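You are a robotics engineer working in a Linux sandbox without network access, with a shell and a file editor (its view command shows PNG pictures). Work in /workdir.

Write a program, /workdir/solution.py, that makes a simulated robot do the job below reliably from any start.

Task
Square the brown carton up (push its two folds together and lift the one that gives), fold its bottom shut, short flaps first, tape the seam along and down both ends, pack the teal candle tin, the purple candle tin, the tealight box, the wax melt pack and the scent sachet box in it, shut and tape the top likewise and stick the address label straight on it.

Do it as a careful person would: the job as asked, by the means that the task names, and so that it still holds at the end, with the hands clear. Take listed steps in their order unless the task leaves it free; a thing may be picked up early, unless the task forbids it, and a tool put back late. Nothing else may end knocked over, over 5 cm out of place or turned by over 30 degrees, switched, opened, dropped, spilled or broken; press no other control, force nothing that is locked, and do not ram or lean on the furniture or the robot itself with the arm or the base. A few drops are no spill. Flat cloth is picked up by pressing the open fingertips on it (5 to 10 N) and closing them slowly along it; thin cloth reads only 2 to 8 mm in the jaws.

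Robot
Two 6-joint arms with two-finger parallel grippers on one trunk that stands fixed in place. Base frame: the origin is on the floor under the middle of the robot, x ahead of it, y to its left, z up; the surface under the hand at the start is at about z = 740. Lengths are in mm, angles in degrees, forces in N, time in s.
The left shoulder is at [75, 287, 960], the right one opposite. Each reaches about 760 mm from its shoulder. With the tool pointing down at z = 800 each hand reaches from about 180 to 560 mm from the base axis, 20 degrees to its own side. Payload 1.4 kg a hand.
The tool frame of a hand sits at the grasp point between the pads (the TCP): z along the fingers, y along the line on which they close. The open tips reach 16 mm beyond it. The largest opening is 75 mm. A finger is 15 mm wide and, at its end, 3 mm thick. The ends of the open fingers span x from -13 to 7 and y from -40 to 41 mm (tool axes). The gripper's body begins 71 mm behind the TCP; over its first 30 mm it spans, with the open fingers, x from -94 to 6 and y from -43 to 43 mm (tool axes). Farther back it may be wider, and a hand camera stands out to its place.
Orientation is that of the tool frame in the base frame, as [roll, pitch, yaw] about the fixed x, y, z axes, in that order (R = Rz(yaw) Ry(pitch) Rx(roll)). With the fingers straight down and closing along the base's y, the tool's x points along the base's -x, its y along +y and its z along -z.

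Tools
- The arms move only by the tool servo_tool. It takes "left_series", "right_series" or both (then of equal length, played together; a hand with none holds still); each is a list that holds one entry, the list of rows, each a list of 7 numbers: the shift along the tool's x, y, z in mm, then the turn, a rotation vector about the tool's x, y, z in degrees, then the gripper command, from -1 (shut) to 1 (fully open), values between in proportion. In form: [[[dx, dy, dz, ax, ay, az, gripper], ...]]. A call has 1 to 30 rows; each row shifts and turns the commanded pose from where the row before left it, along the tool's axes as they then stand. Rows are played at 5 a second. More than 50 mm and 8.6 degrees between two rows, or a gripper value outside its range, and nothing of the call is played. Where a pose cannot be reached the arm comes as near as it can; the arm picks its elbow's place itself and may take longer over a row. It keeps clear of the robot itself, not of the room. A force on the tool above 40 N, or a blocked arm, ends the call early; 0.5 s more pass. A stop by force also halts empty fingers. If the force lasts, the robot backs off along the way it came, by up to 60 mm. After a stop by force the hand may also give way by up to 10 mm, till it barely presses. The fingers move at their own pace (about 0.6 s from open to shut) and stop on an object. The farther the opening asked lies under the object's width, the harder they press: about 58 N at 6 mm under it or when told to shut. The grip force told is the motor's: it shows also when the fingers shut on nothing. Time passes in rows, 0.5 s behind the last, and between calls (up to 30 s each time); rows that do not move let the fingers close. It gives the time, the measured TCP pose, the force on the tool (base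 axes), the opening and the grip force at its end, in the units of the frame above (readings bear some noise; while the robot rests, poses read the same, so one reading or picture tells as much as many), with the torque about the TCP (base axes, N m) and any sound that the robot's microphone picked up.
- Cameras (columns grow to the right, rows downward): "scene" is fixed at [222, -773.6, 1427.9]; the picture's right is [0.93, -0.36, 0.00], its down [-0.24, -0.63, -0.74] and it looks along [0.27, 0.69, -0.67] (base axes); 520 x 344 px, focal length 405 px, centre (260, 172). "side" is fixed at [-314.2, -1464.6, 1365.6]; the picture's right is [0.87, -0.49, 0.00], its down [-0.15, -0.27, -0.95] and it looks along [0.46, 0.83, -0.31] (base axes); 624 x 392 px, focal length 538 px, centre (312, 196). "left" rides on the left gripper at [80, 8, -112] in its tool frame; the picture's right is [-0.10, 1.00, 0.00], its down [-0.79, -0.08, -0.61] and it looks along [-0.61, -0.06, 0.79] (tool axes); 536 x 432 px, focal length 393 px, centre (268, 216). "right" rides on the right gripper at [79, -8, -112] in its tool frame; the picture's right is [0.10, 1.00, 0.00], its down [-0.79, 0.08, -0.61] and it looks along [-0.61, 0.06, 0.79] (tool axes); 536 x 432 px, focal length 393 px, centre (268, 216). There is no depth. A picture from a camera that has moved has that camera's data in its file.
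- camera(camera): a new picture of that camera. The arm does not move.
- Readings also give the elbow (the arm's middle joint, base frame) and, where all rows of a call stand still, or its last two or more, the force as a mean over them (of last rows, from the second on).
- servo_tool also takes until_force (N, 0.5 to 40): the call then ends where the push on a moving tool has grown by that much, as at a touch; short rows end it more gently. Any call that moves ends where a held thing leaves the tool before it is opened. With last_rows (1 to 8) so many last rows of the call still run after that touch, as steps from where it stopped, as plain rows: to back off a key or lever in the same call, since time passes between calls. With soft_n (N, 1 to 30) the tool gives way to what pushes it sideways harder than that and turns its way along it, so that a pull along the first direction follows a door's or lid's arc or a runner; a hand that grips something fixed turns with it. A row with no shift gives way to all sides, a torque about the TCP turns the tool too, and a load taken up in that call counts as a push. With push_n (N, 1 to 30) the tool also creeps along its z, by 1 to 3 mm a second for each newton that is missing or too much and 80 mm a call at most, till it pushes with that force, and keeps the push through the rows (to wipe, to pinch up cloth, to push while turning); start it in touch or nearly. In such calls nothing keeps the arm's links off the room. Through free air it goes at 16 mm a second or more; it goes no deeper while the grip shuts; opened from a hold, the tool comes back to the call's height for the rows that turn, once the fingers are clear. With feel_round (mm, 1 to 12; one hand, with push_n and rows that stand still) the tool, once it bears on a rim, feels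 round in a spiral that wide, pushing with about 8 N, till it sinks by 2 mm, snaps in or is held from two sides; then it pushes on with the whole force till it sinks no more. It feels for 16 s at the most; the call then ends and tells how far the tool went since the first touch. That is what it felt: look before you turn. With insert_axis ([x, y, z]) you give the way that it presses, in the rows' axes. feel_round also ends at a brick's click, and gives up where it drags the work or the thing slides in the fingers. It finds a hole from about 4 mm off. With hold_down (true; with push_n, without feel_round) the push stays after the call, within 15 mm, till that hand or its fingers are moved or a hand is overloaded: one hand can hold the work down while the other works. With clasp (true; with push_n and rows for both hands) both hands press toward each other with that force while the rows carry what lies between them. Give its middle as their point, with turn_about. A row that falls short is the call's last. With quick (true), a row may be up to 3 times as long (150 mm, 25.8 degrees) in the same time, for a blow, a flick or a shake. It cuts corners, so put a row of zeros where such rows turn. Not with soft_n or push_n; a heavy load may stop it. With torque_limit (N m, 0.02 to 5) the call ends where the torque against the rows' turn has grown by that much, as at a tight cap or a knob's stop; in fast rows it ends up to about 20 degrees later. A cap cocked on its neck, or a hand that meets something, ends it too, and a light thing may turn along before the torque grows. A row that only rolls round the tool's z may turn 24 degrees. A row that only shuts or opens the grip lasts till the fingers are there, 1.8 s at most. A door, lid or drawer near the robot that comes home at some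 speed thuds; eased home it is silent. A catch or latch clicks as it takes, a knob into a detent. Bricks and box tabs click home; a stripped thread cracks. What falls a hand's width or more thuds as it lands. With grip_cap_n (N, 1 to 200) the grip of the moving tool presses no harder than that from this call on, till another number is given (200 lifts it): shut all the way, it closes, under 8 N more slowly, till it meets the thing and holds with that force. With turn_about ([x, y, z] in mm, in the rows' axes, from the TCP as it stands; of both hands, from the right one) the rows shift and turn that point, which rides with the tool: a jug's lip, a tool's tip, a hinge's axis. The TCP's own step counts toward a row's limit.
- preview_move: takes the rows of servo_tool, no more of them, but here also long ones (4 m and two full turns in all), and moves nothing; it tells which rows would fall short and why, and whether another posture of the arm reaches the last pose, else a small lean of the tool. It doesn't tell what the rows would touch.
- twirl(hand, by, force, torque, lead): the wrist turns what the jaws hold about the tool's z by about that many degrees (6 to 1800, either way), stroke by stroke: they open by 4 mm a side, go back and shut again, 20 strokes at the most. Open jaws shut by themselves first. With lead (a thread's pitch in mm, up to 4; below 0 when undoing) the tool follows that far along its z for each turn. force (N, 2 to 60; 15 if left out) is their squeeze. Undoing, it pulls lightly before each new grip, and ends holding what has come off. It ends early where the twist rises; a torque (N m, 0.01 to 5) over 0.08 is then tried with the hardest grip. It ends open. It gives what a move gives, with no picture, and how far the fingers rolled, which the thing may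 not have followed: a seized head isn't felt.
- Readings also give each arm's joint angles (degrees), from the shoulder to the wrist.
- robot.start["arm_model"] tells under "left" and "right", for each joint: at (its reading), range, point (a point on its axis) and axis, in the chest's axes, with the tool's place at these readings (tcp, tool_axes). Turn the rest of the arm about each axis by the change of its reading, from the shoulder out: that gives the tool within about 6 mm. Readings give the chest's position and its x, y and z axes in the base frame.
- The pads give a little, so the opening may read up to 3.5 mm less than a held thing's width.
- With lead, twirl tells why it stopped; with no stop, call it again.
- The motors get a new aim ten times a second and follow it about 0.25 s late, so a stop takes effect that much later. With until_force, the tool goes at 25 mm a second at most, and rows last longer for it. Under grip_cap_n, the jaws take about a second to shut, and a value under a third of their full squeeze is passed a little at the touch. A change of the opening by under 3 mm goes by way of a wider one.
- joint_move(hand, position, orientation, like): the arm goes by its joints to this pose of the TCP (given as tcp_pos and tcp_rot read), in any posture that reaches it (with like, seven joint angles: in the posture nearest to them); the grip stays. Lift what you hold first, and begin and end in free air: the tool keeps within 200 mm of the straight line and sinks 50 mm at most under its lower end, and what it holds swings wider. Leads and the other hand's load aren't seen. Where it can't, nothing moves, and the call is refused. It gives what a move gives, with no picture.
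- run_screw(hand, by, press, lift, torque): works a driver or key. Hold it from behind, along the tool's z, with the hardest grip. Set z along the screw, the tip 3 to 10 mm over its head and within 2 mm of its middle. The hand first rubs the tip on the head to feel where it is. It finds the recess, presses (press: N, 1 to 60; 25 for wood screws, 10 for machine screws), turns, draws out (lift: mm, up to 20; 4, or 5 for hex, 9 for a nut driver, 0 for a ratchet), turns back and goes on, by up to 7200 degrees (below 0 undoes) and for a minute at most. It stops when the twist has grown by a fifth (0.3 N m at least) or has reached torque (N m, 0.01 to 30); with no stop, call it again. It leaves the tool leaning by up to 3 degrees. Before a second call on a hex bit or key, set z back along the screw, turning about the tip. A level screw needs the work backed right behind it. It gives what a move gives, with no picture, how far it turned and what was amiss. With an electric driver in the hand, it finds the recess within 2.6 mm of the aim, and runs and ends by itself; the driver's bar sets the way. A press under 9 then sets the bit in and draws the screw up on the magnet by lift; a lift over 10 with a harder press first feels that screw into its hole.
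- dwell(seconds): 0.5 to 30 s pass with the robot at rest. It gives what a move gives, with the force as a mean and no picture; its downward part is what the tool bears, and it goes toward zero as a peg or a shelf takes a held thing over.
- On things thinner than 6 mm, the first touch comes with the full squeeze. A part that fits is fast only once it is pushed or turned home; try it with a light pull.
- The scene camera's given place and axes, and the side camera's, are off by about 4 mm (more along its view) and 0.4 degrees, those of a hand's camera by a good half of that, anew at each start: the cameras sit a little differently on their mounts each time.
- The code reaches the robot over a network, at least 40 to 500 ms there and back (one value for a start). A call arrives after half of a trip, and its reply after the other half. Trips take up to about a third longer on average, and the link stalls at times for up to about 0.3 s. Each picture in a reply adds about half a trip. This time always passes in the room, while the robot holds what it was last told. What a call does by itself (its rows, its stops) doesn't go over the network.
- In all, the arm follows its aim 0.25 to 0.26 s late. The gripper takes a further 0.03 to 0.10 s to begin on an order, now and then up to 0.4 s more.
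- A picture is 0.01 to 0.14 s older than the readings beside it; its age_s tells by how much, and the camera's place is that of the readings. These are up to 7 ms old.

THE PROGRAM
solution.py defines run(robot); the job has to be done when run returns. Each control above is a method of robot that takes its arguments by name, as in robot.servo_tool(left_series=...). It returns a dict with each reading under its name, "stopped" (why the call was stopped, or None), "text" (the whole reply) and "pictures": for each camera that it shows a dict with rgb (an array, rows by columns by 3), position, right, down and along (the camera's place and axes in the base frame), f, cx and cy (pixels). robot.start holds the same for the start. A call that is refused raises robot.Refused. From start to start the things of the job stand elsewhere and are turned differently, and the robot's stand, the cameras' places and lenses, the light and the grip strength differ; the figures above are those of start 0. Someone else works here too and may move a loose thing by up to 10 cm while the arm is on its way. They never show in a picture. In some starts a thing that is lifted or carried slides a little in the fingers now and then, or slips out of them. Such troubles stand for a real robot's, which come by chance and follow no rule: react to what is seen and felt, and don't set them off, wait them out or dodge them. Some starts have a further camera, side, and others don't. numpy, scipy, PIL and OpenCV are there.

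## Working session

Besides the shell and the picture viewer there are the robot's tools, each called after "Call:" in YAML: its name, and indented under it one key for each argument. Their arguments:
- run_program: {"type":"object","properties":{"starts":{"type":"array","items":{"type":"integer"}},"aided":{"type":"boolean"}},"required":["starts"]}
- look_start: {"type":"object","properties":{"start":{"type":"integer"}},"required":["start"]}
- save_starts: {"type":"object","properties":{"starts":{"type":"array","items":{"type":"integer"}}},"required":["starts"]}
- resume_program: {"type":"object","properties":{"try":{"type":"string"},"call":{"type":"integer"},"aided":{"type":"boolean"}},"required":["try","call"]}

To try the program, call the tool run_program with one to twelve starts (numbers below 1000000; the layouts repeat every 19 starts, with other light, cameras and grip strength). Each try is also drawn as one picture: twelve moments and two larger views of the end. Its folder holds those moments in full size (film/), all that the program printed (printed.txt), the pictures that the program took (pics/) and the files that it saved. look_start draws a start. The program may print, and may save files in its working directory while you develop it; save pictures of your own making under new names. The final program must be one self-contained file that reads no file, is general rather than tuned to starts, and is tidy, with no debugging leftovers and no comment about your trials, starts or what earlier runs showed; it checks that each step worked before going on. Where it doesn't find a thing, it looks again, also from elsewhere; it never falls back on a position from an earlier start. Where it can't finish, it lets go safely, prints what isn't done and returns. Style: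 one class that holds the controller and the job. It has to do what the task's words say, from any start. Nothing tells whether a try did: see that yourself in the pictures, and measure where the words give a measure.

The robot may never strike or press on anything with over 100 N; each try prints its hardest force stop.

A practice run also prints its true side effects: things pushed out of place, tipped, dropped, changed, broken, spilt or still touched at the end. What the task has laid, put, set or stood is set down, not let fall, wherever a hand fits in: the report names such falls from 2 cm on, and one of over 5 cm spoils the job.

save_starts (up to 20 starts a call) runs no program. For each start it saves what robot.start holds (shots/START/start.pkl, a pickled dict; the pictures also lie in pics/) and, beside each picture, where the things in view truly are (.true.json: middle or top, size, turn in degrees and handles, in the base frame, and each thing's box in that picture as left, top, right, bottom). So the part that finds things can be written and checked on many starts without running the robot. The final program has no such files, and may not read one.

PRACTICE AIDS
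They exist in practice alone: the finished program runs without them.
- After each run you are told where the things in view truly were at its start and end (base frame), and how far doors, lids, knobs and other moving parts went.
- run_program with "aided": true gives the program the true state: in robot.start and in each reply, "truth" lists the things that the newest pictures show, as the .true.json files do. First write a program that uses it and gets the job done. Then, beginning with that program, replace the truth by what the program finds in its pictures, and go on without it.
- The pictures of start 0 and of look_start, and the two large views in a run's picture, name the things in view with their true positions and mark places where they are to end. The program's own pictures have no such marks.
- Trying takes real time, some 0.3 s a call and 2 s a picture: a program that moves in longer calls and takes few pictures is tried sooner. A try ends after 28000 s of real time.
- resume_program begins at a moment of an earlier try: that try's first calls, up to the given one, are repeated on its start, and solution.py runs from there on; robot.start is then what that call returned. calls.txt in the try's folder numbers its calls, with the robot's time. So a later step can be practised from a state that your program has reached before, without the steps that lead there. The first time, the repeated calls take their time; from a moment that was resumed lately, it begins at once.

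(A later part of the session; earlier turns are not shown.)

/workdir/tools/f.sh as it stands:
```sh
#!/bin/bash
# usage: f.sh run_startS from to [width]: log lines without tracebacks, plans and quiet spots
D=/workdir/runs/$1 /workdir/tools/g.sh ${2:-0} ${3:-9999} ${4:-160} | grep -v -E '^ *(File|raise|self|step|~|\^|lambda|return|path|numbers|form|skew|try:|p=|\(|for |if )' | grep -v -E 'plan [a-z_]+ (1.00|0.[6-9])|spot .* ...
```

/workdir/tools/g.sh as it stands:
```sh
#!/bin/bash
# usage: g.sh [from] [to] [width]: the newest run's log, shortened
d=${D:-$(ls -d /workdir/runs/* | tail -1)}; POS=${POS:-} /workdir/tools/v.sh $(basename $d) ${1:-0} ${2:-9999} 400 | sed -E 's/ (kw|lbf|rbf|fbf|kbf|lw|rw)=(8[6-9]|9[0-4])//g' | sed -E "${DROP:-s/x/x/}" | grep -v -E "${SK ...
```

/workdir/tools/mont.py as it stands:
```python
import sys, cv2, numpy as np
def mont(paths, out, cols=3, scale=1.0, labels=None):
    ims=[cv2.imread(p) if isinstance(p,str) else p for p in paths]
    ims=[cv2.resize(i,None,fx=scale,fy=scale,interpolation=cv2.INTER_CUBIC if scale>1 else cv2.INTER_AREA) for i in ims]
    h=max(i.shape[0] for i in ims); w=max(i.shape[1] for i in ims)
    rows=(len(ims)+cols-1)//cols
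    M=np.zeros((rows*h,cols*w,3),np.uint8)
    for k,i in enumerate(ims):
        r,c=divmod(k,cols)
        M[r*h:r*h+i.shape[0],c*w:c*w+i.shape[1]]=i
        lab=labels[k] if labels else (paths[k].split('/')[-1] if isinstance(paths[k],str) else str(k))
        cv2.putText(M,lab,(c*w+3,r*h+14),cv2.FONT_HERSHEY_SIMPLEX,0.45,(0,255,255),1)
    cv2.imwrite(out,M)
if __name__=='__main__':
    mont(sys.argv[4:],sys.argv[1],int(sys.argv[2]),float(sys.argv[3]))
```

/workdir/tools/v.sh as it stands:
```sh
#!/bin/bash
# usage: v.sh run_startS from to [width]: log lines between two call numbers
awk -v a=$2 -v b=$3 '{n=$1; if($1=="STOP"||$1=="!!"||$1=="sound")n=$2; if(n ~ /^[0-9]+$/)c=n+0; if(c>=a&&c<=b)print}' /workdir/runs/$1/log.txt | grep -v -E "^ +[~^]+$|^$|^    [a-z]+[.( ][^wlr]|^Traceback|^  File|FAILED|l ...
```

```bash
cd /workdir; ls runs/103_start11/pics | awk -F_ '$1>=320 && $1<=332' | grep -v json; tools/f.sh 103_start11 339 700 150 | grep -v -E '^[0-9]+ roll ' | cut -c1-150 | head -60
```

```text
339 seam -20.0 5.4 0.023 0.005 C(331 -217 866)y-54t90 lbf=99
339 down C(331 -217 866)y-54t90 lbf=99
346 gun 22.0 C(331 -217 866)y-54t90 lbf=99
351 roller 8.5 41.2 C(331 -217 866)y-54t90 G(495 -341 1082)t90 lbf=99
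353 roller 1.5 41.4 C(331 -217 866)y-54t90 G(501 -335 1081)t90 lbf=99
 sound 378 snap
 sound 390 snap
392 taped C(346 -235 866)y-48t90 G(259 -38 996)t90 lbf=99
405 spot carton (412 -182 -49) moved (25 -2 1) 0.95 0.70 err ?
411 tape contrast [28 27 27 27 27 27 26 27 28 28 28 28 28] [22 20 15 10 6 2 0] [32 31 31 31 32 31 31] C(346 -235 866)y-48t90 lbf=99
421 met (-2.0 5.1) C(345 -233 866)y-48t90 lbf=99
422 peak C(334 -212 875)y-52t93 lbf=99
423 shoved 6.3 C(331 -205 872)y-53t92 lbf=99
424 released C(329 -205 866)y-53t90 lbf=99
435 seam -18.0 4.6 0.024 0.005 C(329 -205 866)y-53t90 lbf=99
435 down C(329 -205 866)y-53t90 lbf=99
437 spot tape gun (402 -584 33) moved (-6 2 0) 1.00 0.59 err (15 6 1)
441 gun 21.6 C(329 -205 866)y-53t90 lbf=99
446 roller 5.5 41.1 C(329 -205 866)y-53t90 G(496 -325 1079)t90 lbf=99
449 roller 0.5 36.4 C(329 -205 866)y-53t90 G(502 -323 1081)t90 lbf=99
 sound 477 snap
 sound 489 snap
491 taped C(347 -221 866)y-47t90 G(252 -26 995)t91 lbf=99
 STOP 494 stopped in row 21 (right hand): the held thing left the tool; the commanded pose is now the measured one
 sound 494 thud, thud, thud
494 trouble Traceback (most recent call last):
 r=Packer.play(s,paths,*a,**k)
packer.Slipped
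 C(347 -221 866)y-47t90
528 trouble Traceback (most recent call last):
 r=Packer.play(s,paths,*a,**k)
packer.Slipped
During handling of the above exception, another exception occurred:
packer.Failed: the tape gun is not to be found
 C(347 -221 866)y-47t90
529 spot carton (413 -168 -49) moved (27 0 1) 1.00 0.72 err ?
538 met (-1.0 5.7) C(347 -219 866)y-47t90 lbf=99
539 peak C(333 -209 871)y-52t90 lbf=99
540 shoved 6.4 C(328 -205 869)y-53t89 lbf=99
541 released C(329 -204 866)y-54t90 lbf=99
551 seam -19.5 5.2 0.023 0.004 C(330 -205 866)y-54t90 lbf=99
551 down C(330 -205 866)y-54t90 lbf=99
574 trouble Traceback (most recent call last):
packer.Failed: the tape gun is not to be found
 C(331 -206 866)y-54t90 lbf=99
610 trouble Traceback (most recent call last):
packer.Failed: the tape gun is not to be found
During handling of the above exception, another exception occurred:
packer.Failed: the tape gun is not to be found
 C(332 -206 866)y-54t90
611 spot carton (404 -160 -56) moved (19 9 -5) 1.00 0.68 err ?
620 seam -20.0 2.3 0.028 0.004 C(332 -206 866)y-54t90 lbf=99
620 down C(332 -206 866)y-54t90 lbf=99
642 trouble Traceback (most recent call last):
packer.Failed: the tape gun is not to be found
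 C(332 -207 866)y-54t90 lbf=99
678 trouble Traceback (most recent call last):
packer.Failed: the tape gun is not to be found
During handling of the above exception, another exception occurred:
packer.Failed: the tape gun is not to be found
```

```bash
cd /workdir; ls runs/103_start11/pics | grep -v json | tr '\n' ' '; echo; ls runs/103_start11/*.jpg | xargs -n1 basename | tr '\n' ' '; sed -n 320,332p runs/103_start11/calls.txt | cut -c1-150; cat aid.py
```

```text
000_left.png 000_right.png 000_scene.png 000_side.png 004_scene.png 006_left.png 009_left.png 011_left.png 014_left.png 016_left.png 019_left.png 023_right.png 025_right.png 028_right.png 030_right.png 033_right.png 035_right.png 040_left.png 042_scene.png 044_scene.png 064_scene.png 068_scene.png 087_scene.png 091_scene.png 142_scene.png 146_scene.png 161_scene.png 163_left.png 168_scene.png 191_scene.png 209_scene.png 226_right.png 236_right.png 238_scene.png 240_right.png 247_right.png 249_scene.png 251_right.png 258_right.png 260_scene.png 262_right.png 275_right.png 278_scene.png 280_scene.png 286_left.png 288_right.png 300_left.png 304_left.png 358_scene.png 360_left.png 362_scene.png 364_right.png 366_scene.png 368_scene.png 375_left.png 377_right.png 387_left.png 389_left.png 444_scene.png 446_left.png 448_scene.png 450_right.png 452_scene.png 455_scene.png 466_scene.png 468_scene.png 474_left.png 476_right.png 485_left.png 488_left.png 539_right.png 541_scene.png 543_right.png 545_scene.png 547_right.png 549_scene.png 551_right.png 553_scene.png 555_right.png 557_scene.png 559_left.png 561_scene.png 563_left.png 565_scene.png 567_left.png 569_scene.png 570_scene.png 573_scene.png 585_scene.png 587_scene.png 592_left.png 594_right.png 596_right.png 598_scene.png 600_right.png 602_scene.png 604_right.png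 606_scene.png 608_right.png 610_scene.png 613_right.png 615_scene.png 621_right.png 623_scene.png 625_right.png 627_scene.png 629_right.png 631_scene.png 633_right.png 635_scene.png 637_right.png 639_scene.png 641_left.png 643_scene.png 645_left.png 647_scene.png 649_left.png 651_scene.png 652_scene.png 655_scene.png 661_left.png 663_right.png 665_right.png 667_scene.png 669_right.png 671_scene.png 673_right.png 675_scene.png 677_right.png 679_scene.png 681_right.png 683_scene.png 688_right.png 690_scene.png 692_right.png 694_scene.png 696_right.png 698_scene.png 700_right.png 703_scene.png 705_right.png 707_scene.png 709_left.png 711_scene.png 713_left.png 715_scene.png 717_left.png 719_scene.png 721_right.png 723_right.png 725_scene.png 727_right.png 729_scene.png 731_right.png 733_scene.png 735_right.png 737_scene.png 739_right.png 741_scene.png 743_left.png 745_scene.png 747_left.png 749_scene.png 751_left.png 753_scene.png 
s136_scene.jpg s138_left.jpg v033_scene.jpg v035_scene.jpg v052_scene.jpg v055_scene.jpg v071_scene.jpg v074_scene.jpg v120_scene.jpg v123_scene.jpg v142_scene.jpg v163_scene.jpg v180_scene.jpg v196_right.jpg v205_right.jpg v207_scene.jpg v209_right.jpg v216_right.jpg v218_scene.jpg v220_right.jpg v227_right.jpg v229_scene.jpg v231_right.jpg v244_right.jpg v246_scene.jpg v248_scene.jpg v256_right.jpg v322_scene.jpg v330_scene.jpg v332_scene.jpg v341_right.jpg v405_scene.jpg v413_scene.jpg v416_scene.jpg v427_scene.jpg v429_scene.jpg v437_right.jpg v498_right.jpg v500_scene.jpg v502_right.jpg v504_scene.jpg v506_right.jpg v508_scene.jpg v510_right.jpg v512_scene.jpg v514_right.jpg v516_scene.jpg v518_left.jpg v520_scene.jpg v522_left.jpg v524_scene.jpg v526_left.jpg v528_scene.jpg v529_scene.jpg v532_scene.jpg v544_scene.jpg v546_scene.jpg v553_right.jpg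 v555_right.jpg v557_scene.jpg v559_right.jpg v561_scene.jpg v563_right.jpg v565_scene.jpg v567_right.jpg v569_scene.jpg v572_right.jpg v574_scene.jpg v580_right.jpg v582_scene.jpg v584_right.jpg v586_scene.jpg v588_right.jpg v590_scene.jpg v592_right.jpg v594_scene.jpg v596_right.jpg v598_scene.jpg v600_left.jpg v602_scene.jpg v604_left.jpg v606_scene.jpg v608_left.jpg v610_scene.jpg v611_scene.jpg v614_scene.jpg v622_right.jpg v624_right.jpg v626_scene.jpg v628_right.jpg v630_scene.jpg v632_right.jpg v634_scene.jpg v636_right.jpg v638_scene.jpg v640_right.jpg v642_scene.jpg v647_right.jpg v649_scene.jpg v651_right.jpg v653_scene.jpg v655_right.jpg v657_scene.jpg v659_right.jpg v662_scene.jpg v664_right.jpg v666_scene.jpg v668_left.jpg v670_scene.jpg v672_left.jpg v674_scene.jpg v676_left.jpg v678_scene.jpg v680_right.jpg v682_right.jpg v684_scene.jpg v686_right.jpg v688_scene.jpg v690_right.jpg v692_scene.jpg v694_right.jpg v696_scene.jpg v698_right.jpg v700_scene.jpg v702_left.jpg v704_scene.jpg v706_left.jpg v708_scene.jpg v710_left.jpg v712_scene.jpg 320 544.0 s servo_tool
321 546.5 s servo_tool
322 546.6 s camera
323 551.1 s servo_tool
324 551.2 s camera
325 555.6 s servo_tool
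326 555.8 s camera
327 562.0 s servo_tool
328 562.1 s camera
329 568.4 s servo_tool
330 568.5 s camera
331 575.0 s servo_tool
332 575.1 s camera
"development wrapper: truth, logging, saved state"
import sys,os,builtins,pickle,traceback,time
sys.path.insert(0,'/workdir')
from packer import *
import packer,dev
from dev import f0,f1,ypr
np.set_printoptions(precision=1,suppress=True,linewidth=170)
print=dev.print
def draw(v,sets,colour=(0,255,0)):
    im=v.rgb[:,:,::-1].copy(); im[v.clear==0]//=2
    for parts in sets:
        for part in parts:
            if ((part-v.camera[0])@v.camera[1])[:,2].min()>10: cv2.polylines(im,[cv2.convexHull(np.int32(np.round(project(v,part)*16)))],True,colour,1,cv2.LINE_AA,4)
    return im[::-1,::-1].copy() if v.name in HANDS else im
def near(r):
    H=[]
    for h in HANDS:
        pose=(vec(*r[h+'_tcp_pos']),Rotation.from_euler('xyz',r[h+'_tcp_rot'],degrees=True).as_matrix()); H.append(hull(h,inverse(h,pose),r[h+'_grip_width']))
    (a,ra),(b,rb)=H; D=np.linalg.norm(a[:,None]-b,axis=-1)-ra[:,None]-rb; i,j=np.unravel_index(D.argmin(),D.shape)
    open('/workdir/view/meets.txt','a').write(repr([r[h+k] for h in HANDS for k in('_tcp_pos','_tcp_rot','_grip_width')])+'\n')
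    return f'gap {D.min():.0f} balls {i-len(a)},{j-len(b)}'
WALL_T={}; CPU0=[0]; CAP=[2250]
class Capped(BaseException): pass
class Aid(Packer):
    def __init__(s,robot):
        s.T={}; s.calls=0; s.views=[]; s.seen=[]
        class R:
            start=robot.start; Refused=robot.Refused
            def __getattr__(_,k):
                def f(**kw):
                    t=time.time(); r=getattr(robot,k)(**kw); s.calls+=1; s.keep(r); kk=k[:3]+('F' if 'until_force' in kw else ''); w=WALL_T.setdefault(kk,[0,0,0]); w[0]+=1; w[1]+=time.time()-t; w[2]+=max([len(v[0]) for n,v in kw.items() if 'series' in n]+[5*kw.get('seconds',0)])
                    if r.get('time_s',0)>CAP[0]: print('CAPPED'); raise Capped
                    if k=='camera': s.pic=r['pictures'][kw['camera']]
                    if r.get('stopped'): print('  STOP',s.calls,r['stopped'])
                    for kk,v in r.items():
                        if 'out of reach' in kk: print('  !!',s.calls,kk[:5],v[:90],near(r) if 'other arm' in v else '')
                        if 'heard' in kk and 'rip' not in v: print('  sound',s.calls,v)
                    return r
                return f
        super().__init__(R()); s.keep(robot.start)
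    def keep(s,r):
        if r.get('truth'):
            s.seen=r['truth']
            for t in r['truth']:
                n=t['name']
                if n=='candle tin':
                    d=[(np.linalg.norm(np.subtract(s.T[k]['centre'],t['centre']))+abs(wrap(s.T[k]['yaw']-t['yaw']))*.2 if k in s.T else 45,k) for k in('tin0','tin1')]; n=min(d)[1]
                s.T[n]=t
    def cam(s,c):
        try: return s.robot.camera(camera=c)
        except s.robot.Refused: pass
    def look(s,c):
        v=super().look(c); v.rgb=s.pic['rgb']; v.call=s.calls; return v
    def dump(s,tag):
        "pickles the views taken since the last dump"
        for v in s.views: v.patches={}
        pickle.dump((s.views,s.fields()),open(f'{tag}.views','wb')); s.views=[]
    def fields(s): return {k:v for k,v in s.__dict__.items() if k not in('robot','views','pic')}
    def save(s,tag):
        pickle.dump(s.fields(),open(f'{tag}.state','wb')); print('#####',tag,'call',s.calls,'t',s.state['time_s'],'wall',*[f'{k}:{v[0]}/{v[2]:.0f}/{v[1]:.0f}s' for k,v in WALL_T.items()],f'cpu {time.process_time()-CPU0[0]:.0f}s'); WALL_T.clear(); CPU0[0]=time.process_time()
    def load(s,path): s.__dict__.update(pickle.load(open('/workdir/runs/'+path+'.state','rb')))
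    def tr(s):
        o=[]
        W={t['name'].split()[2]:t for t in s.seen if t['name'].endswith(' wall')}
        if VERB[0] and W and not any(t['name']=='brown carton' for t in s.seen):
            n,t=list(W.items())[0]; o.append(f"{n}{f0(t['centre'])}a{np.degrees(np.arcsin(abs(t['axis'][2]))):.0f}")
        for t in s.seen:
            n=t['name']
            if n=='brown carton': o.append(f"C{f0(t['centre'])}y{t['yaw']:.0f}t{t['tilt']}")
            elif GOODSLOG[0] and n in('candle tin',TEALIGHTS,WAX,SACHET) and CARTON in s.places and np.linalg.norm(t['centre'][:2]-s.places[CARTON][:2])<130:
                C=s.T.get('brown carton inside'); pl=vec(*C['top'][:2],C['yaw']) if C else s.places[CARTON]
                o.append(n[0]+f0((vec(*t['centre'])-within(pl,0,0,0))@rz(pl[2]))+f"y{wrap(t['yaw']-pl[2],180):.0f}t{t.get('tilt')}")
            elif n=='address label' and LABELLOG[0] and t['centre'][2]>820: o.append(f"A{f0(t['centre'])}y{t['yaw']:.0f}t{t.get('tilt')}")
            elif n=='red tape gun' and t['centre'][2]>775: o.append(f"G{f0(t['centre'])}t{t['tilt']}")
            elif 'moves' in t and 'carton' in n and abs(t['now'])>3: o.append(''.join(w[0] for w in n.replace('back','k').split()[2:])+f"={t['now']:.0f}")
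        return ' '.join(sorted(o))
    def log(s,tag,*a):
        print(s.calls,tag,*a,*[h[0].upper()+f0(s.tip(h))+f0(s.force(h)) for h in HANDS if abs(s.tip(h)[1])<540 or s.tip(h)[0]>130],s.tr())
def main(f):
    def run(robot):
        try: f(robot)
        except Exception: print(traceback.format_exc(limit=-5)); builtins.print('EXC')
        except Capped: builtins.print('CAPPED')
    return run
def why(p,hand,path,solid,touched=(),width=None,other=None):
    q=inverse(hand,(np.array([x[0] for x in path]),np.array([x[1] for x in path]))); c,r=p.hull(hand,q,width)
    o=[f'{hand} slack {slack(q).min():.0f}@{slack(q).argmin()} q{q[slack(q).argmin()].round()}']
    names={id(b):n for n,B in p.blocks.items() for b in B}
    for nm,B,k0 in (('solid',solid,0),('touched',touched,len(r)-BEHIND)):
        if not len(B) or np.isnan(q).any(): continue
        D=np.array([[clearance(c[:,k:k+1],r[k:k+1],[b]) for k in range(k0,len(r))] for b in B]); i=np.unravel_index(D.argmin(),D.shape)
        o.append(f'{nm} {D.min():.0f} {names.get(id(B[i[0]]),i[0])} ball {i[1]+k0-len(r)} moment {i[2]}')
    q2=p.joints(OTHER[hand])[None] if other is None else inverse(OTHER[hand],(np.array([x[0] for x in other]),np.array([x[1] for x in other])))
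    g=spacing((c,r),p.hull(OTHER[hand],q2,None if other is None else width)); o.append(f'gap {g.min():.0f}@{g.argmin()}')
    return '; '.join(o)
def _plan(s,make,ranges,solid,touched=(),width=None,*a,**k):
    t=time.process_time(); x,mark=Packer.plan(s,make,ranges,solid,touched,width,*a,**k); who=make.__qualname__.split('.')[1]
    if who=='opening' and not hasattr(s,'zone'): return x,mark
    if who not in('peek','carrying') or mark<0.6: print(s.calls,'plan',who,f'{mark:.2f}',x.round(),f'{time.process_time()-t:.1f}s')
    if mark<0.4:
        paths=spelled(make,x)
        for h in paths: print('    why',why(s,h,paths[h],solid,touched,width,paths.get(OTHER[h])))
    return x,mark
Aid.plan=_plan
def _spot(s,name,views,*a):
    b=s.places.get(name); ok=Packer.spot(s,name,views,*a); c,parts=s.shapes[name]
    if ok:
        pl=s.places[name]; a,sh=match(views,c,placed(parts,pl))
        print(s.calls,'spot',name,f0(pl),'moved',None if b is None else f0(pl-b),f'{a:.2f} {sh:.2f}','err',s.err(name))
    else: print(s.calls,'spot',name,'FAILED')
    for v in views:
        if hasattr(v,'rgb'): cv2.imwrite(f'v{v.call:03d}_{v.name}.jpg',draw(v,[placed(parts,s.places[name])] if name in s.places else []))
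    return ok
Aid.spot=_spot
def _err(s,name):
    pl=s.places[name]
    if 'tin' in name: T=[t for k,t in s.T.items() if k.startswith('tin')]; t=min(T,key=lambda t:np.linalg.norm(t['centre'][:2]-pl[:2])) if T else None
    else: t=s.T.get({CARTON:'brown carton',GUN:'red tape gun',LABEL:'address label'}.get(name,name))
    if t is None: return None
    c=vec(*t['centre']); y=t['yaw']+90*(name==LABEL)
    if name==CARTON:
        if s.shapes[name][1][0][:,2].max()<20:
            if t not in s.seen: return '?'
            c=c+rz(y)@vec(78.5,-2,0)
        else:
            W={t['name'].split()[2]:t for t in s.seen if t['name'].endswith(' wall')}
            if 'left' in W and 'right' in W: a,b=(vec(*W[k]['centre']) for k in('left','right')); c=(a+b)/2; y=heading(b-a)
            elif 'back' in W and t in s.seen: c=(c+W['back']['centre'])/2
            else: return '?'
    return f0([*(pl[:2]-c[:2]),0 if 'tin' in name else wrap(pl[2]-y,180)])
Aid.err=_err
def resume(robot,path):
    r=robot.dwell(seconds=0.5); robot.start.update(r); p=Aid(robot); st=p.state; p.load(path); p.state=st; p.calls+=1; p.aim={h:true_pose(h,p.command[h],p.error[h]) for h in HANDS} if 'aim' not in pickle.load(open('/workdir/runs/'+path+'.state','rb')) else p.aim; return p
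VERB=[0]; GOODSLOG=[0]; LABELLOG=[0]
def _play(s,paths,*a,**k):
    if VERB[0]==2 and len(paths)==2 and len(paths['left'])>3:
        for goals in zip(*paths.values()):
            r=_play(s,{h:[g] for h,g in zip(paths,goals)},*a,**k)
        return r
    r=Packer.play(s,paths,*a,**k)
    if VERB[0]: print('   ',s.calls,*[h[0].upper()+f0(s.tip(h))+'lag'+f1(s.lag(h))+f0(s.force(h)) for h in paths],s.tr())
    return r
Aid.play=_play
STEPS='survey square upend short far shut tape upright teal purple tealight wax scent near2 shut2 tape2 label gun'.split()
def auto(robot):
    "resumes from the newest saved state that has this time and pose; returns the packer and the next step"
    import glob
    for f in sorted(glob.glob('/workdir/runs/*/*.state'),reverse=True)[:3000]:
        try: st=pickle.load(open(f,'rb'))['state']
        except Exception: continue
        if abs(st['time_s']-robot.start['time_s'])<8 and all(np.linalg.norm(np.subtract(st[h+'_tcp_pos'],robot.start[h+'_tcp_pos']))<6 for h in HANDS):
            path=f[len('/workdir/runs/'):-6]; print('from',path); tag=path.split('/')[1]
            return resume(robot,path),STEPS.index(tag)+1 if tag in STEPS else tag
    raise Exception('no state')
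def ends(p):
    for h in HANDS: p.park(h)
    p.look('scene')
    p.peek('left',p.on_carton(-107,0,-40),300,(0,45,0)); p.park('left')
    p.peek('right',p.on_carton(107,0,-40),300,(70,20,0)); p.park('right')
def _marked(name):
    def f(s,*a,**k):
        if hasattr(s,'pic'): pickle.dump(s.fields(),open(f'{name}@{s.calls}.state','wb'))
        loud=name in LOUD_IN and not VERB[0]
        if loud: VERB[0]=1
        try: return getattr(super(Aid,s),name)(*a,**k)
        finally:
            if loud: VERB[0]=0
    return f
LOUD_IN=set()
for _n in 'square stand_up shove fold_long tape take_gun stow true_up draw_in drag carry take_label tape_up tape_down fold hold_flaps'.split(): setattr(Aid,_n,_marked(_n))
```

```bash
cd /workdir; P=runs/103_start11/pics; python3 tools/mont.py view/a.png 2 1.3 $P/362_scene.png $P/364_right.png $P/448_scene.png $P/450_right.png
```

```text
(no output)
```

View /workdir/view/a.png

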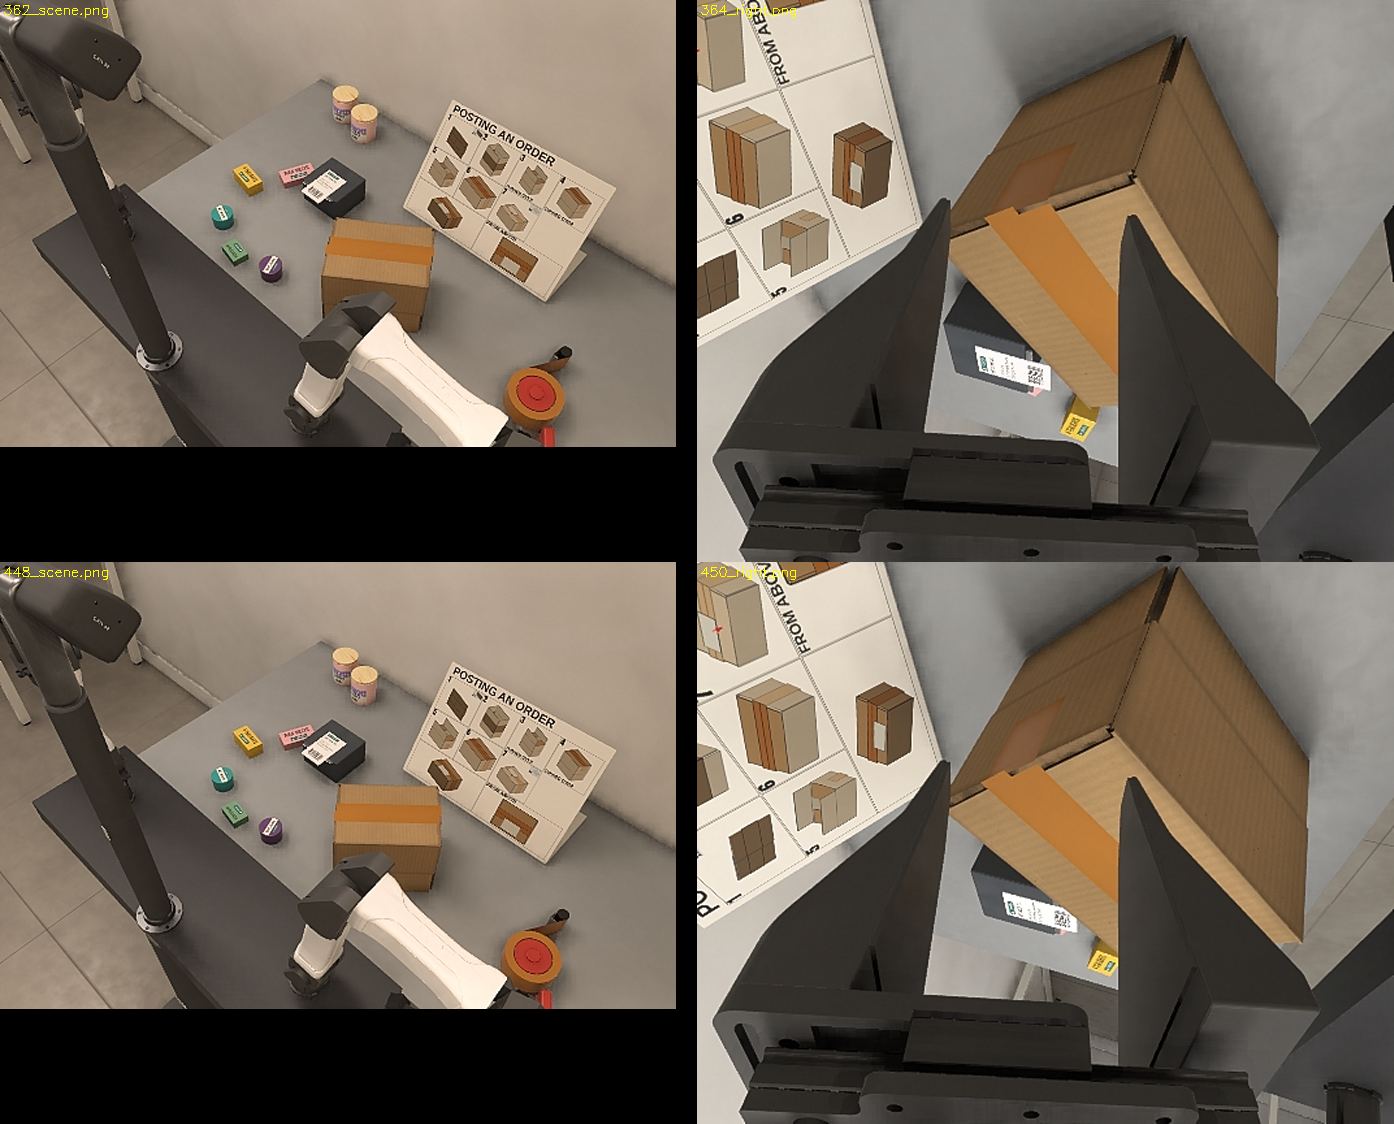

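```bash
cd /workdir; POS='s/x/x/' tools/g.sh 2>/dev/null; cat tools/g.sh; grep -E '^(19[3-9]|2[0-3][0-9]) ' runs/103_start11/log.txt | cut -c1-150 | head -40; echo; tools/f.sh 103_start16 242 330 150 | head -40
```

```text
33 edge 503.84617676660736 0.07 0.001 C(330 -148 742)y-85t0 kw=178
33 layout 248.0 [ 435. -220. -94.7] [ 400. -160. -56.] [ 435. -200. -64.] [ 334.1 -221.9 -84.4] [581.7 165.2 -8.2] [ 485.8 -560.4 28. ] C(330 -148 742)y-85t0 kw=178
##### survey call 33 t 72.7 wall ser:19/266/50s cam:14/0/12s cpu 8s
36 spot purple candle tin (620 -35 38) moved (6 2 0) 1.00 1.00 err (1 4 0)
42 took purple candle tin 52.8 L(620 -37 759)(-1 1 1) C(330 -148 742)y-85t0
49 put purple candle tin [-3.1 0.8 -3.1] L(492 139 757)(-1 0 4) C(330 -148 742)y-85t0
53 spot purple candle tin (491 139 18) moved (2 -1 0) 1.00 0.52 err (-3 2 0)
57 spot teal candle tin (487 -4 5) moved (9 -61 0) 1.00 0.78 err (-130 34 0)
59 spot teal candle tin (490 -37 5) moved (3 -33 0) 1.00 1.00 err (-3 -0 0)
61 spot teal candle tin (491 -38 5) moved (1 -1 0) 1.00 1.00 err (-2 -1 0)
67 took teal candle tin 52.7 L(493 -40 757)(-2 1 1) C(330 -148 742)y-85t0
74 put teal candle tin [ 0.4 0.5 -3.2] L(329 19 757)(-0 0 5) C(330 -148 742)y-85t0 kw=178
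78 spot teal candle tin (328 21 -53) moved (-1 1 0) 0.98 0.77 err (-5 -4 0)
81 spot tealight box (382 107 -95) moved (-0 -1 0) 0.96 0.92 err (-5 0 0)
85 took tealight box 41.6 L(383 107 752)(-0 0 0) C(330 -148 742)y-85t0
93 put tealight box [ 0.2 -0.1 -2.5] L(309 130 751)(-2 0 7) C(330 -148 742)y-85t0
97 spot tealight box (310 129 -34) moved (1 -1 0) 1.00 0.83 err (-5 2 -0)
99 spot carton (335 -222 -84) moved (1 0 -0) 1.00 0.85 err (0 5 1)
99 plan drag 1.00 [ 0. 0. 0. 10.] 0.3s
101 spot carton (333 -220 -84) moved (-3 2 1) 1.00 0.53 err (-2 6 1)
119 dragged 1 R(433 -222 751)(-2 0 11) C(419 -149 742)y-89t0 kw=178
122 spot carton (418 -223 -89) moved (-17 -3 6) 0.97 1.00 err (-1 4 0)
122 plan drag 1.00 [-120. 0. -55. 30. 110. 0. 0. 10.] 0.4s
125 spot carton (417 -221 -89) moved (-1 2 -0) 1.00 0.52 err (-1 6 0)
136 dragged 2 L(443 -100 753)(-5 3 6) R(423 -330 751)(-4 -0 2) C(442 -150 742)y-96t0 kw=178
140 spot carton (432 -223 -95) moved (-3 -3 -0) 0.97 1.00 err (1 5 1)
140 plan opening 1.00 [-0. 4. -2. 26.] 0.7s
143 spot carton (434 -226 -94) moved (2 -3 0) 0.94 0.58 err (2 1 2)
175 prised -1 -30 L(446 -30 741)(-4 6 0) R(433 -343 850)(1 -8 4) C(444 -136 742)y-94t0 kw=135 lw=45 rw=45
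175 opened True 5.3 L(446 -30 741)(-4 6 0) R(433 -343 850)(1 -8 4) C(444 -136 742)y-94t0 kw=135 lw=45 rw=45
184 over L(458 83 828)(-0 0 -2) R(445 -155 849)(-4 -4 17) C(444 -160 742)y-95t0 kw=45 lw=135 rw=135
187 squared L(458 83 828)(1 0 -1) R(436 -307 922)(-2 -0 -1) C(444 -167 742)y-94t0
188 spot carton (443 -167 -94) moved (3 -12 0) 1.00 0.58 err (-1 6 0)
##### square call 188 t 302.6 wall ser:139/614/180s cam:15/0/10s dwe:1/10/2s cpu 3s
188 plan stand_up 1.00 [-18. 45.] 0.2s
188 plan stand_up 1.00 [-19. 45.] 0.2s
191 spot carton (442 -171 -94) moved (-1 -4 0) 0.96 0.92 err (-2 2 0)
195 pinched 2.7 L(356 -160 912)(0 -0 -0) C(442 -166 743)y-94t2 kbf=-14 kw=96 lw=84 rw=84
199 up L(460 -111 970)(3 -2 -0) C(330 -191 880)y-56t90 kw=96 lw=84 rw=84
200 down L(459 -112 959)(3 -2 1) C(330 -191 870)y-56t90 kw=96 lw=84 rw=84
208 inspect (153, 177, 0) [ 394.5 -153.4 -56.3 5.9] [0.9 0.9 0.9 0.9 0.4 0.2 0.3 0.3] C(327 -187 866)y-57t90
##### upend call 208 t 349.4 wall ser:17/169/30s cam:3/0/2s cpu 1s
208 plan folding 0.36 [ 4. -56. 29. -0. 19. 33. 10. 25. 25.] 4.0s
 why left slack 21@9 q[54. 43. 64. 54. 89. -2.]; solid 121 teal candle tin ball -50 moment 10; touched 8 1 ball -42 moment 10; gap 25@8
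 why right slack 21@0 q[ -8. 21. 72. 67. 58. -21.]; solid 128 table ball -50 moment 10; touched 4 5 ball -13 moment 9; gap 25@8
211 spot carton (395 -151 -58) moved (0 3 -1) 0.90 0.50 err (-1 1 -1)
229 held [[6.3, 7.0, 7.7, 6.7, 3.6, 6.0, 4.8, 6.4], [7.7, 5.3, 6.5, 9.5, 2.3, 3.3, 6.5, 12.3]] L(349 -87 876)(4 -6 7) R(442 -227 871)(-6 4 10) C(334 -206 866)y-52t90 fbf=7 lbf=163 rbf=149
231 let go L(316 -34 1013)(-0 -1 -0) R(469 -273 1013)(-4 1 -1) C(333 -204 866)y-52t90 lbf=100 rbf=97
##### short call 231 t 402.0 wall ser:21/91/27s cam:1/0/1s dwe:1/75/11s cpu 4s
231 plan folding 1.00 [ 12. -37. 60. -53. 41. 58. 20. 21. 9.] 0.2s
234 spot carton (395 -156 -51) moved (-0 -6 7) 0.70 0.77 err (-1 3 1)
248 held [[3.5, 5.7, 6.7, 4.8, 5.7, 5.5, 5.7, 6.8]] L(401 -135 924)(-2 2 8) R(323 -197 935)(0 -2 1) C(333 -203 866)y-51t90 lbf=99
250 let go L(473 -77 1018)(-4 1 -0) R(301 -217 1016)(0 1 -2) C(334 -203 866)y-51t90 kbf=53 lbf=99
##### far call 250 t 434.4 wall ser:17/59/19s cam:1/0/1s dwe:1/40/7s cpu 0s
250 plan folding 1.00 [ -3. -6. 23. -55. -15. 24. 9. 22. 15.] 0.2s
253 spot carton (394 -159 -51) moved (-1 -3 -0) 0.95 0.65 err (-2 -2 0)
263 held [[3.8, 5.1, 5.6, 6.8, 6.6, 6.7, 7.0, 7.7]] L(465 -108 908)(2 3 -0) R(382 -172 923)(-4 -4 6) C(337 -200 866)y-52t90 fbf=84 kbf=53 ktf=4 lbf=99
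265 let go L(483 -92 1017)(-5 2 -2) R(310 -233 1017)(-0 -1 -2) C(333 -204 866)y-52t90 fbf=49 kbf=53 lbf=99
##### shut call 265 t 464.3 wall ser:13/61/19s cam:1/0/1s dwe:1/40/8s cpu 0s
265 plan handling 1.00 [-47. -0. 12.] 0.1s
265 plan handling 1.00 [-41. 0. 13.] 0.1s
268 spot tape gun (487 -559 28) moved (1 1 -0) 1.00 0.47 err (3 4 1)
272 gun 21.8 R(460 -591 755)(1 -2 6) C(333 -204 866)y-52t90
282 spot tape gun (407 -591 33) moved (7 9 -1) 1.00 0.50 err (3 5 1)
284 spot carton (393 -159 -52) moved (-1 1 -1) 0.90 1.00 err ?
284 plan shove 1.00 [39. -2. -3. 34. -3. 31.] 0.2s
287 spot carton (392 -156 -51) moved (-1 3 1) 0.85 0.55 err (-3 3 0)
292 met (-3.9 4.3) L(322 -69 835)(-2 3 1) R(463 -242 838)(3 -3 -1) C(333 -203 866)y-51t90 lbf=99
293 peak L(336 -68 845)(-4 4 0) R(461 -250 843)(3 -3 -1) C(337 -202 878)y-56t94 lbf=99
294 shoved 7.4 L(340 -67 843)(-2 3 1) R(461 -252 841)(3 -4 -1) C(338 -202 874)y-57t92 lbf=99
295 released L(314 -31 899)(1 -1 -0) R(488 -289 900)(1 0 0) C(336 -203 866)y-56t90 fbf=49 kbf=53 lbf=99
298 spot carton (400 -163 -56) moved (-0 -3 -0) 0.93 1.00 err ?
298 plan hold_flaps 1.00 [ 40. -60.] 0.1s
300 spot carton (399 -162 -57) moved (-0 0 -0) 0.98 0.88 err (-3 1 -0)
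305 seam 1.5 0.9 0.117 0.005 L(370 -117 920)(1 -1 13) C(337 -202 866)y-56t90 lbf=99
305 down L(370 -117 920)(1 -1 13) C(337 -202 866)y-56t90 lbf=99
305 plan handling 1.00 [-42. 180. -15.] 0.1s
307 spot tape gun (404 -595 33) moved (-3 -4 -0) 1.00 0.57 err (-0 1 1)
312 gun 21.5 L(370 -117 920)(0 -1 15) R(382 -630 753)(1 -1 2) C(337 -202 866)y-56t90 lbf=99
317 roller -9.5 35.7 L(370 -117 920)(0 -1 16) R(514 -301 1112)(2 -1 -2) C(337 -202 866)y-56t90 G(510 -325 1074)t94 lbf=99
320 roller -1.5 36.3 L(370 -117 920)(-0 -1 14) R(506 -307 1112)(3 -0 -2) C(337 -202 866)y-56t90 G(503 -330 1074)t94 lbf=99
323 roll [125. -68. 0. -1.] [119. -3. -68.] [ 4.2 1.4 -3.6] L(370 -117 920)(0 -1 15) R(494 -290 1024)(4 -3 -4) C(337 -202 866)y-56t90 G(491 -315 986)t94 lbf=99
324 roll [120. -68. 0. -2.5] [117. -1. -66.] [ 4.8 1.1 -2.9] L(370 -117 920)(1 -1 15) R(493 -287 1026)(4 -3 -3) C(337 -202 866)y-56t90 G(490 -313 988)t94 lbf=99
325 roll [114.4 -68. 0. -5.5] [114. -0. -67.] [ 7.8 0.4 -3.2] L(370 -117 920)(0 -0 16) R(491 -283 1025)(5 -6 -3) C(337 -202 866)y-56t90 G(490 -311 988)t94 lbf=99
326 roll [114.4 -44. 0. -5.5] [114. 0. -45.] [ 5.6 1.1 -4.9] rip L(370 -117 920)(0 -1 15) R(491 -283 1048)(4 -4 -5) C(337 -202 866)y-56t90 G(490 -310 1010)t94 lbf=99
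327 roll [114.4 -21. 0. -5.5] [114. 1. -21.] [ 5.5 0.6 -5.6] L(370 -117 920)(0 -1 17) R(491 -282 1071)(4 -4 -6) C(337 -202 867)y-56t90 G(490 -310 1034)t94 lbf=99
328 roll [117.4 -21. 0. -2.3] [117. -0. -19.] [-0.2 -1.4 -5.5] L(370 -117 920)(1 -2 14) R(493 -286 1073)(-1 -1 -6) C(337 -202 866)y-56t90 G(490 -311 1035)t94 lbf=99
329 roll [117.4 -10. 0. -2.3] [116. -1. -10.] [ 0.4 -0.7 -5.5] L(370 -117 920)(1 -1 14) R(493 -286 1082)(-0 -1 -6) C(337 -202 866)y-56t90 G(490 -312 1044)t94 lbf=99
330 roll [117.4 -6. 0. -2.3] [117. -1. -5.] [-0.1 -1.4 -5.3] L(370 -117 920)(1 -1 15) R(493 -286 1087)(-1 -1 -5) C(337 -202 866)y-56t90 G(490 -312 1049)t94 lbf=99
331 roll [117.4 -2. 0. -2.3] [117. -1. -1.] [ 1. -1.3 -6.5] L(370 -117 920)(0 -0 16) R(494 -286 1091)(-0 -2 -6) C(337 -202 866)y-56t90 G(490 -312 1053)t94 lbf=99
332 roll [117.4 2. 0. -2.3] [115. 1. 4.] [ 2.6 0.1 -4.3] L(370 -117 920)(1 -1 15) R(494 -284 1096)(2 -2 -4) C(337 -202 866)y-56t90 G(491 -310 1058)t94 lbf=99
333 roll [117.4 6. 0. -2.3] [114. 1. 7.] [ 1.4 -0.5 -5.7] L(370 -117 920)(0 -0 14) R(494 -283 1099)(0 -1 -6) C(337 -202 866)y-56t90 G(490 -309 1061)t94 lbf=99
334 roll [117.4 10. 0. -2.3] [111. 2. 12.] [ 1.4 0.7 -4.9] L(370 -117 920)(1 -2 16) R(492 -282 1104)(1 -1 -5) C(337 -202 866)y-56t90 G(489 -307 1065)t94 lbf=99
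335 roll [117.4 14. 0. -2.3] [105. 1. 16.] [ 0. 0.9 -4.8] L(370 -117 920)(-0 -2 15) R(490 -280 1107)(1 0 -5) C(337 -202 866)y-56t90 G(487 -304 1069)t94 lbf=99
336 roll [117.4 18. 0. -2.3] [93. -4. 18.] [ 1.2 0.5 -5.3] L(370 -117 920)(1 -1 15) R(486 -277 1107)(1 -1 -5) C(337 -202 866)y-56t90 G(480 -299 1068)t93 lbf=99
337 roll [93. 18.1 3. 0. 6. ] [86. -3. 16.] [ 1.2 -0.3 3.8] rip L(370 -117 920)(0 -2 14) R(472 -256 1109)(0 -1 4) C(337 -202 866)y-56t90 G(469 -282 1073)t93 lbf=99
338 roll [45. 16.1 12. 0. 6.5] [47. -1. 15.] [ 1.7 -0.1 3.5] rip L(370 -117 920)(2 -1 16) R(433 -195 1111)(1 -2 4) C(337 -202 866)y-56t90 G(434 -226 1080)t94 lbf=99
338 plan hold_aside 1.00 [-27. -29. 29. -39.] 0.4s
342 roll [25. 15.2 23.5 0. 6.5] [28. -0. 14.] [1.1 0.4 1.6] rip L(432 -103 913)(0 2 22) R(402 -149 1106)(1 -1 2) C(337 -202 866)y-56t90 G(407 -185 1081)t94 lbf=99
343 roll [ 0. 13.8 35. 0. 6.5] [ 2. -2. 12.] [0.9 0.5 2.6] rip, rip L(432 -103 913)(-0 2 23) R(368 -100 1093)(1 -0 3) C(337 -202 866)y-56t90 G(375 -140 1075)t93 lbf=99
344 roll [-22.5 12.5 46.5 0. 6.5] [-20. -0. 11.] [ 0.6 -0.3 2.7] rip L(432 -103 913)(-1 -0 22) R(338 -55 1074)(0 -1 3) C(337 -202 866)y-56t90 G(349 -98 1063)t92 lbf=99
345 roll [-45. 10.7 58. 0. 6.5] [-44. 3. 9.] [ 0.4 -0. 2.4] rip L(432 -103 913)(-0 1 22) R(311 -13 1050)(0 -0 2) C(337 -202 866)y-56t90 G(324 -57 1047)t92 lbf=99
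346 roll [-65. 9.3 63. 0. 6.5] [-63. 3. 9.] [ 1.9 -1.8 1.6] rip L(432 -103 913)(-1 1 22) R(294 11 1037)(-0 -3 2) C(337 -202 866)y-56t90 G(307 -32 1037)t91 lbf=99
347 roll [-85. 8.8 68. 0. 6.5] [-84. 3. 8.] [0.9 0.3 3.1] rip, rip L(432 -103 913)(-1 2 22) R(276 36 1025)(1 -1 3) C(337 -202 866)y-56t90 G(289 -8 1029)t92 lbf=99
348 roll [-95. 8.2 68. 0. 6.5] [-94. 3. 8.] [ 2.1 -1.2 0.4] L(432 -103 913)(-1 1 23) R(270 43 1025)(0 -2 0) C(337 -202 866)y-56t90 G(283 0 1028)t92 lbf=99
349 roll [-100. 8.2 68. 0. 6.5] [-100. 3. 8.] [0.9 0.6 0.8] rip L(432 -103 913)(-1 -0 22) R(266 48 1025)(1 -0 1) C(337 -202 866)y-56t90 G(280 4 1028)t92 lbf=99
350 roll [-105. 8.2 68. 0. 6.5] [-105. 2. 9.] [ 3.1 -0.9 1.9] L(432 -103 913)(-2 1 22) R(263 52 1026)(1 -3 2) C(337 -202 866)y-56t90 G(276 8 1029)t92 lbf=99
351 roll [-110. 8.2 68. 0. 6.5] [-111. 1. 9.] [ 2.6 -0.6 2.4] L(432 -103 913)(-1 2 22) R(259 55 1026)(1 -2 2) C(337 -202 866)y-56t90 G(272 12 1029)t92 lbf=99
352 roll [-115. 8.2 68. 0. 6.5] [-120. 3. 5.] [ 0.7 -2. -2. ] L(432 -103 913)(-2 2 22) R(255 62 1025)(-1 -2 -2) C(337 -202 866)y-56t90 G(267 20 1026)t92 lbf=99
353 roll [-120. 8.2 68. 0. 6.5] [-141. 6. -14.] [ 1.7 -1.5 -4.1] L(432 -103 913)(-1 1 23) R(249 70 1020)(-0 -2 -4) C(337 -202 866)y-56t90 G(263 28 1016)t94 lbf=99
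354 roll [-140.9 -11.8 68. 0.5] [-139. -3. -8.] [ 1.4 -0.7 -2.1] L(432 -103 913)(-1 2 23) R(239 78 1007)(0 -2 -2) C(337 -202 866)y-56t90 G(253 36 1009)t92 lbf=99
355 roll [-140.9 -16.8 68. 5.5] [-120. -17. 3.] [-0.6 0.4 -2.9] L(432 -103 913)(-0 0 22) R(243 66 1006)(0 1 -3) C(337 -202 866)y-56t90 G(252 24 1012)t91 lbf=99
356 roll [-119.6 -33.8 68. 6.3] [-103. -6. -1.] [-11.7 -1.4 3.6] L(439 -106 914)(0 -1 20) R(253 59 993)(-8 9 4) C(352 -215 866)y-52t90 G(263 20 1004)t90 ktf=4 lbf=99
357 roll [-103.3 -50.8 68. 7.1] [-82. -4. -2.] [-14.3 -2.7 8.4] L(443 -107 914)(3 -2 20) R(264 46 981)(-10 10 8) C(372 -231 866)y-47t90 G(274 9 995)t88 ktf=5 lbf=99
357 trouble Traceback (most recent call last):
 try: return getattr(super(Aid,s),name)(*a,**k)
packer.Failed: the tape gun did not get down the left end
 L(443 -107 914)(3 -2 20) R(264 46 981)(-10 10 8) C(372 -231 866)y-47t90 G(274 9 995)t88 ktf=5 lbf=99
 sound 362 snap
373 spot tape gun (420 -592 37) moved (16 2 4) 0.98 1.26 err (2 3 2)
374 spot carton (437 -199 -45) moved (37 -37 11) 0.93 1.00 err ?
374 plan shove -0.20 [37. -4. -6. 30. -7. 35.] 1.6s
 why left slack 29@0 q[ 48. 17. 111. 15. 86. 89.]; solid 65 teal candle tin ball -50 moment 10; touched 12 0 ball -28 moment 2; gap 168@2
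 why right slack -1@0 q[-12. 63. 28. 89. 48. -41.]; solid 110 tape gun ball -10 moment 1; touched -2 0 ball -10 moment 3; gap 168@2
375 trouble Traceback (most recent call last):
 lambda: self.obstacles('table', CARTON), touched, 0))
packer.Failed: the right hand cannot reach where it has to go
 L(331 -95 906)(1 -2 0) C(384 -253 866)y-45t90 lbf=99
377 spot carton (438 -199 -45) moved (0 -0 -0) 0.95 1.00 err ?
377 plan shove -0.17 [37. 3. 7. 30. -7. 35.] 1.7s
 why left slack 17@0 q[ 55. 15. 111. 18. 103. 101.]; solid 66 teal candle tin ball -50 moment 10; touched 17 0 ball -41 moment 3; gap 138@0
 why right slack -0@0 q[-12. 63. 28. 88. 48. -41.]; solid 110 tape gun ball -10 moment 1; touched -2 0 ball -10 moment 6; gap 138@0
378 trouble Traceback (most recent call last):
 lambda: self.obstacles('table', CARTON), touched, 0))
packer.Failed: the right hand cannot reach where it has to go
 L(331 -95 909)(1 -0 1) C(384 -253 866)y-45t90 lbf=99
380 spot carton (437 -199 -45) moved (-0 0 0) 0.93 1.00 err ?
380 plan shove -0.18 [38. 4. -0. 30. -7. 35.] 1.8s
 why left slack 19@0 q[ 52. 15. 114. 13. 94. 99.]; solid 65 teal candle tin ball -50 moment 10; touched 18 0 ball -41 moment 3; gap 151@2
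 why right slack -1@0 q[-12. 63. 28. 89. 48. -41.]; solid 110 tape gun ball -10 moment 1; touched -2 0 ball -10 moment 8; gap 151@2
381 trouble Traceback (most recent call last):
 lambda: self.obstacles('table', CARTON), touched, 0))
packer.Failed: the right hand cannot reach where it has to go
 L(332 -94 908)(-1 2 0) C(384 -253 866)y-45t90 lbf=99
382 plan handling 1.00 [-43. -0. 12.] 0.1s
382 plan handling 1.00 [-45. -0. 11.] 0.1s
384 spot tape gun (420 -590 36) moved (0 2 -1) 1.00 0.52 err (2 5 1)
390 gun 21.7 R(394 -630 755)(-2 2 3) C(384 -253 866)y-45t90
400 spot tape gun (495 -554 28) moved (8 5 0) 1.00 0.52 err (5 4 1)
#!/bin/bash
# usage: g.sh [from] [to] [width]: the newest run's log, shortened
d=${D:-$(ls -d /workdir/runs/* | tail -1)}; POS=${POS:-} /workdir/tools/v.sh $(basename $d) ${1:-0} ${2:-9999} 400 | sed -E 's/ (kw|lbf|rbf|fbf|kbf|lw|rw)=(8[6-9]|9[0-4])//g' | sed -E "${DROP:-s/x/x/}" | grep -v -E "${SKIP:-^zzz}" | cut -c1-${3:-200}
193 let go L(482 -99 1015)(-5 2 -1) R(298 -220 1017)(0 1 -1) C(324 -211 866)y-55t90 fbf=50 kbf=53 kw=93 lbf=99 lw=87 rbf=93 rw=87
193 plan handling 1.00 [-42.   0.   5.] 0.1s
193 plan handling 1.00 [-42.   0.   5.] 0.1s
196 spot tape gun (420 -522 11) moved (2 -4 -0) 1.00 0.55 err (13 4 1)
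201 landed [ 2.8 -0.5 -9.2] R(380 -546 762)(-4 -0 21) C(324 -211 866)y-55t90 fbf=50 kbf=53 kw=93 rbf=93 rw=87
207 spot tape gun (419 -517 11) moved (-1 5 -0) 0.85 1.58 err (12 9 1)
207 plan handling 1.00 [-42.   0.   5.] 0.1s
207 plan handling 1.00 [-42.   0.   5.] 0.1s
209 spot tape gun (420 -521 11) moved (1 -4 0) 1.00 0.50 err (13 5 1)
212 landed [ 3.  -0.1 -9.1] R(380 -545 762)(-1 -1 25) C(324 -211 866)y-55t90 fbf=50 kbf=53 kw=93 rbf=93 rw=87
218 spot tape gun (419 -517 11) moved (-1 3 -0) 0.85 1.60 err (12 9 1)
218 plan handling 1.00 [-42.   0.   5.] 0.1s
218 plan handling 1.00 [-42.   0.   5.] 0.1s
220 spot tape gun (420 -521 11) moved (1 -4 0) 1.00 0.51 err (13 5 1)
223 landed [ 3.5 -2.1 -9.1] R(380 -544 762)(-3 0 22) C(324 -211 866)y-55t90 fbf=50 kbf=53 kw=93 rbf=93 rw=87
229 spot tape gun (419 -517 11) moved (-1 4 -0) 0.85 1.58 err (12 9 1)
229 plan handling 1.00 [-42.   0.   5.] 0.1s
229 plan handling 1.00 [-42.   0.   5.] 0.1s
231 spot tape gun (420 -521 11) moved (1 -4 0) 1.00 0.52 err (13 5 1)
235 gun 22.0 R(380 -543 753)(-1 -0 6) C(324 -211 866)y-55t90 fbf=50 kbf=53 kw=93 rbf=93 rw=87

242 let go C(384 -150 866)y-53t90 fbf=51 kbf=53 lbf=98
##### shut call 242 t 490.3 wall ser:15/67/22s cam:1/0/1s dwe:1/40/8s cpu 0s
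245 spot tape gun (637 -666 -11) moved (13 -1 1) 1.00 0.57 err (31 2 2)
250 gun 21.7 C(384 -150 866)y-53t90
268 seam -0.5 -0.3 0.138 0.008 C(387 -146 866)y-54t90 lbf=98
268 down C(387 -146 866)y-54t90 lbf=98
270 spot tape gun (416 -609 34) moved (-14 -14 -1) 0.97 0.64 err (14 3 1)
274 gun 22.0 C(387 -146 866)y-54t90 lbf=98
 STOP 276 stopped in row 11 (right hand): the held thing left the tool; the commanded pose is now the measured one
276 trouble Traceback (most recent call last):
 r=Packer.play(s,paths,*a,**k)
packer.Slipped
 C(393 -154 866)y-54t90 fbf=84 kbf=83 lbf=98
277 trouble Traceback (most recent call last):
 r=Packer.play(s,paths,*a,**k)
packer.Slipped
During handling of the above exception, another exception occurred:
 r=Packer.play(s,paths,*a,**k)
packer.Slipped
 C(393 -154 866)y-54t90 fbf=53 kbf=53 lbf=98
278 trouble Traceback (most recent call last):
 r=Packer.play(s,paths,*a,**k)
packer.Slipped
 C(393 -154 866)y-54t90 fbf=53 kbf=53 lbf=98
279 trouble Traceback (most recent call last):
 r=Packer.play(s,paths,*a,**k)
packer.Slipped
 C(393 -154 866)y-54t90
 !! 280 left row 5 (row 5: joint 4 at its end (1 is at the shoulder); short by 16.0 mm and 0.0 degrees) 
280 trouble Traceback (most recent call last):
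 r=Packer.play(s,paths,*a,**k)
packer.Slipped
 C(393 -154 866)y-54t90
281 trouble Traceback (most recent call last):
 r=Packer.play(s,paths,*a,**k)
packer.Slipped
 C(393 -154 866)y-54t90
286 spot tape gun (436 -744 29) moved (20 -134 -4) 0.94 1.71 err (13 8 1)
286 plan handling -4.99 [-47. -0. 26.] 0.1s
 why right slack -99@0 q[-58. nan nan nan 64. -87.]; gap nan@0
```

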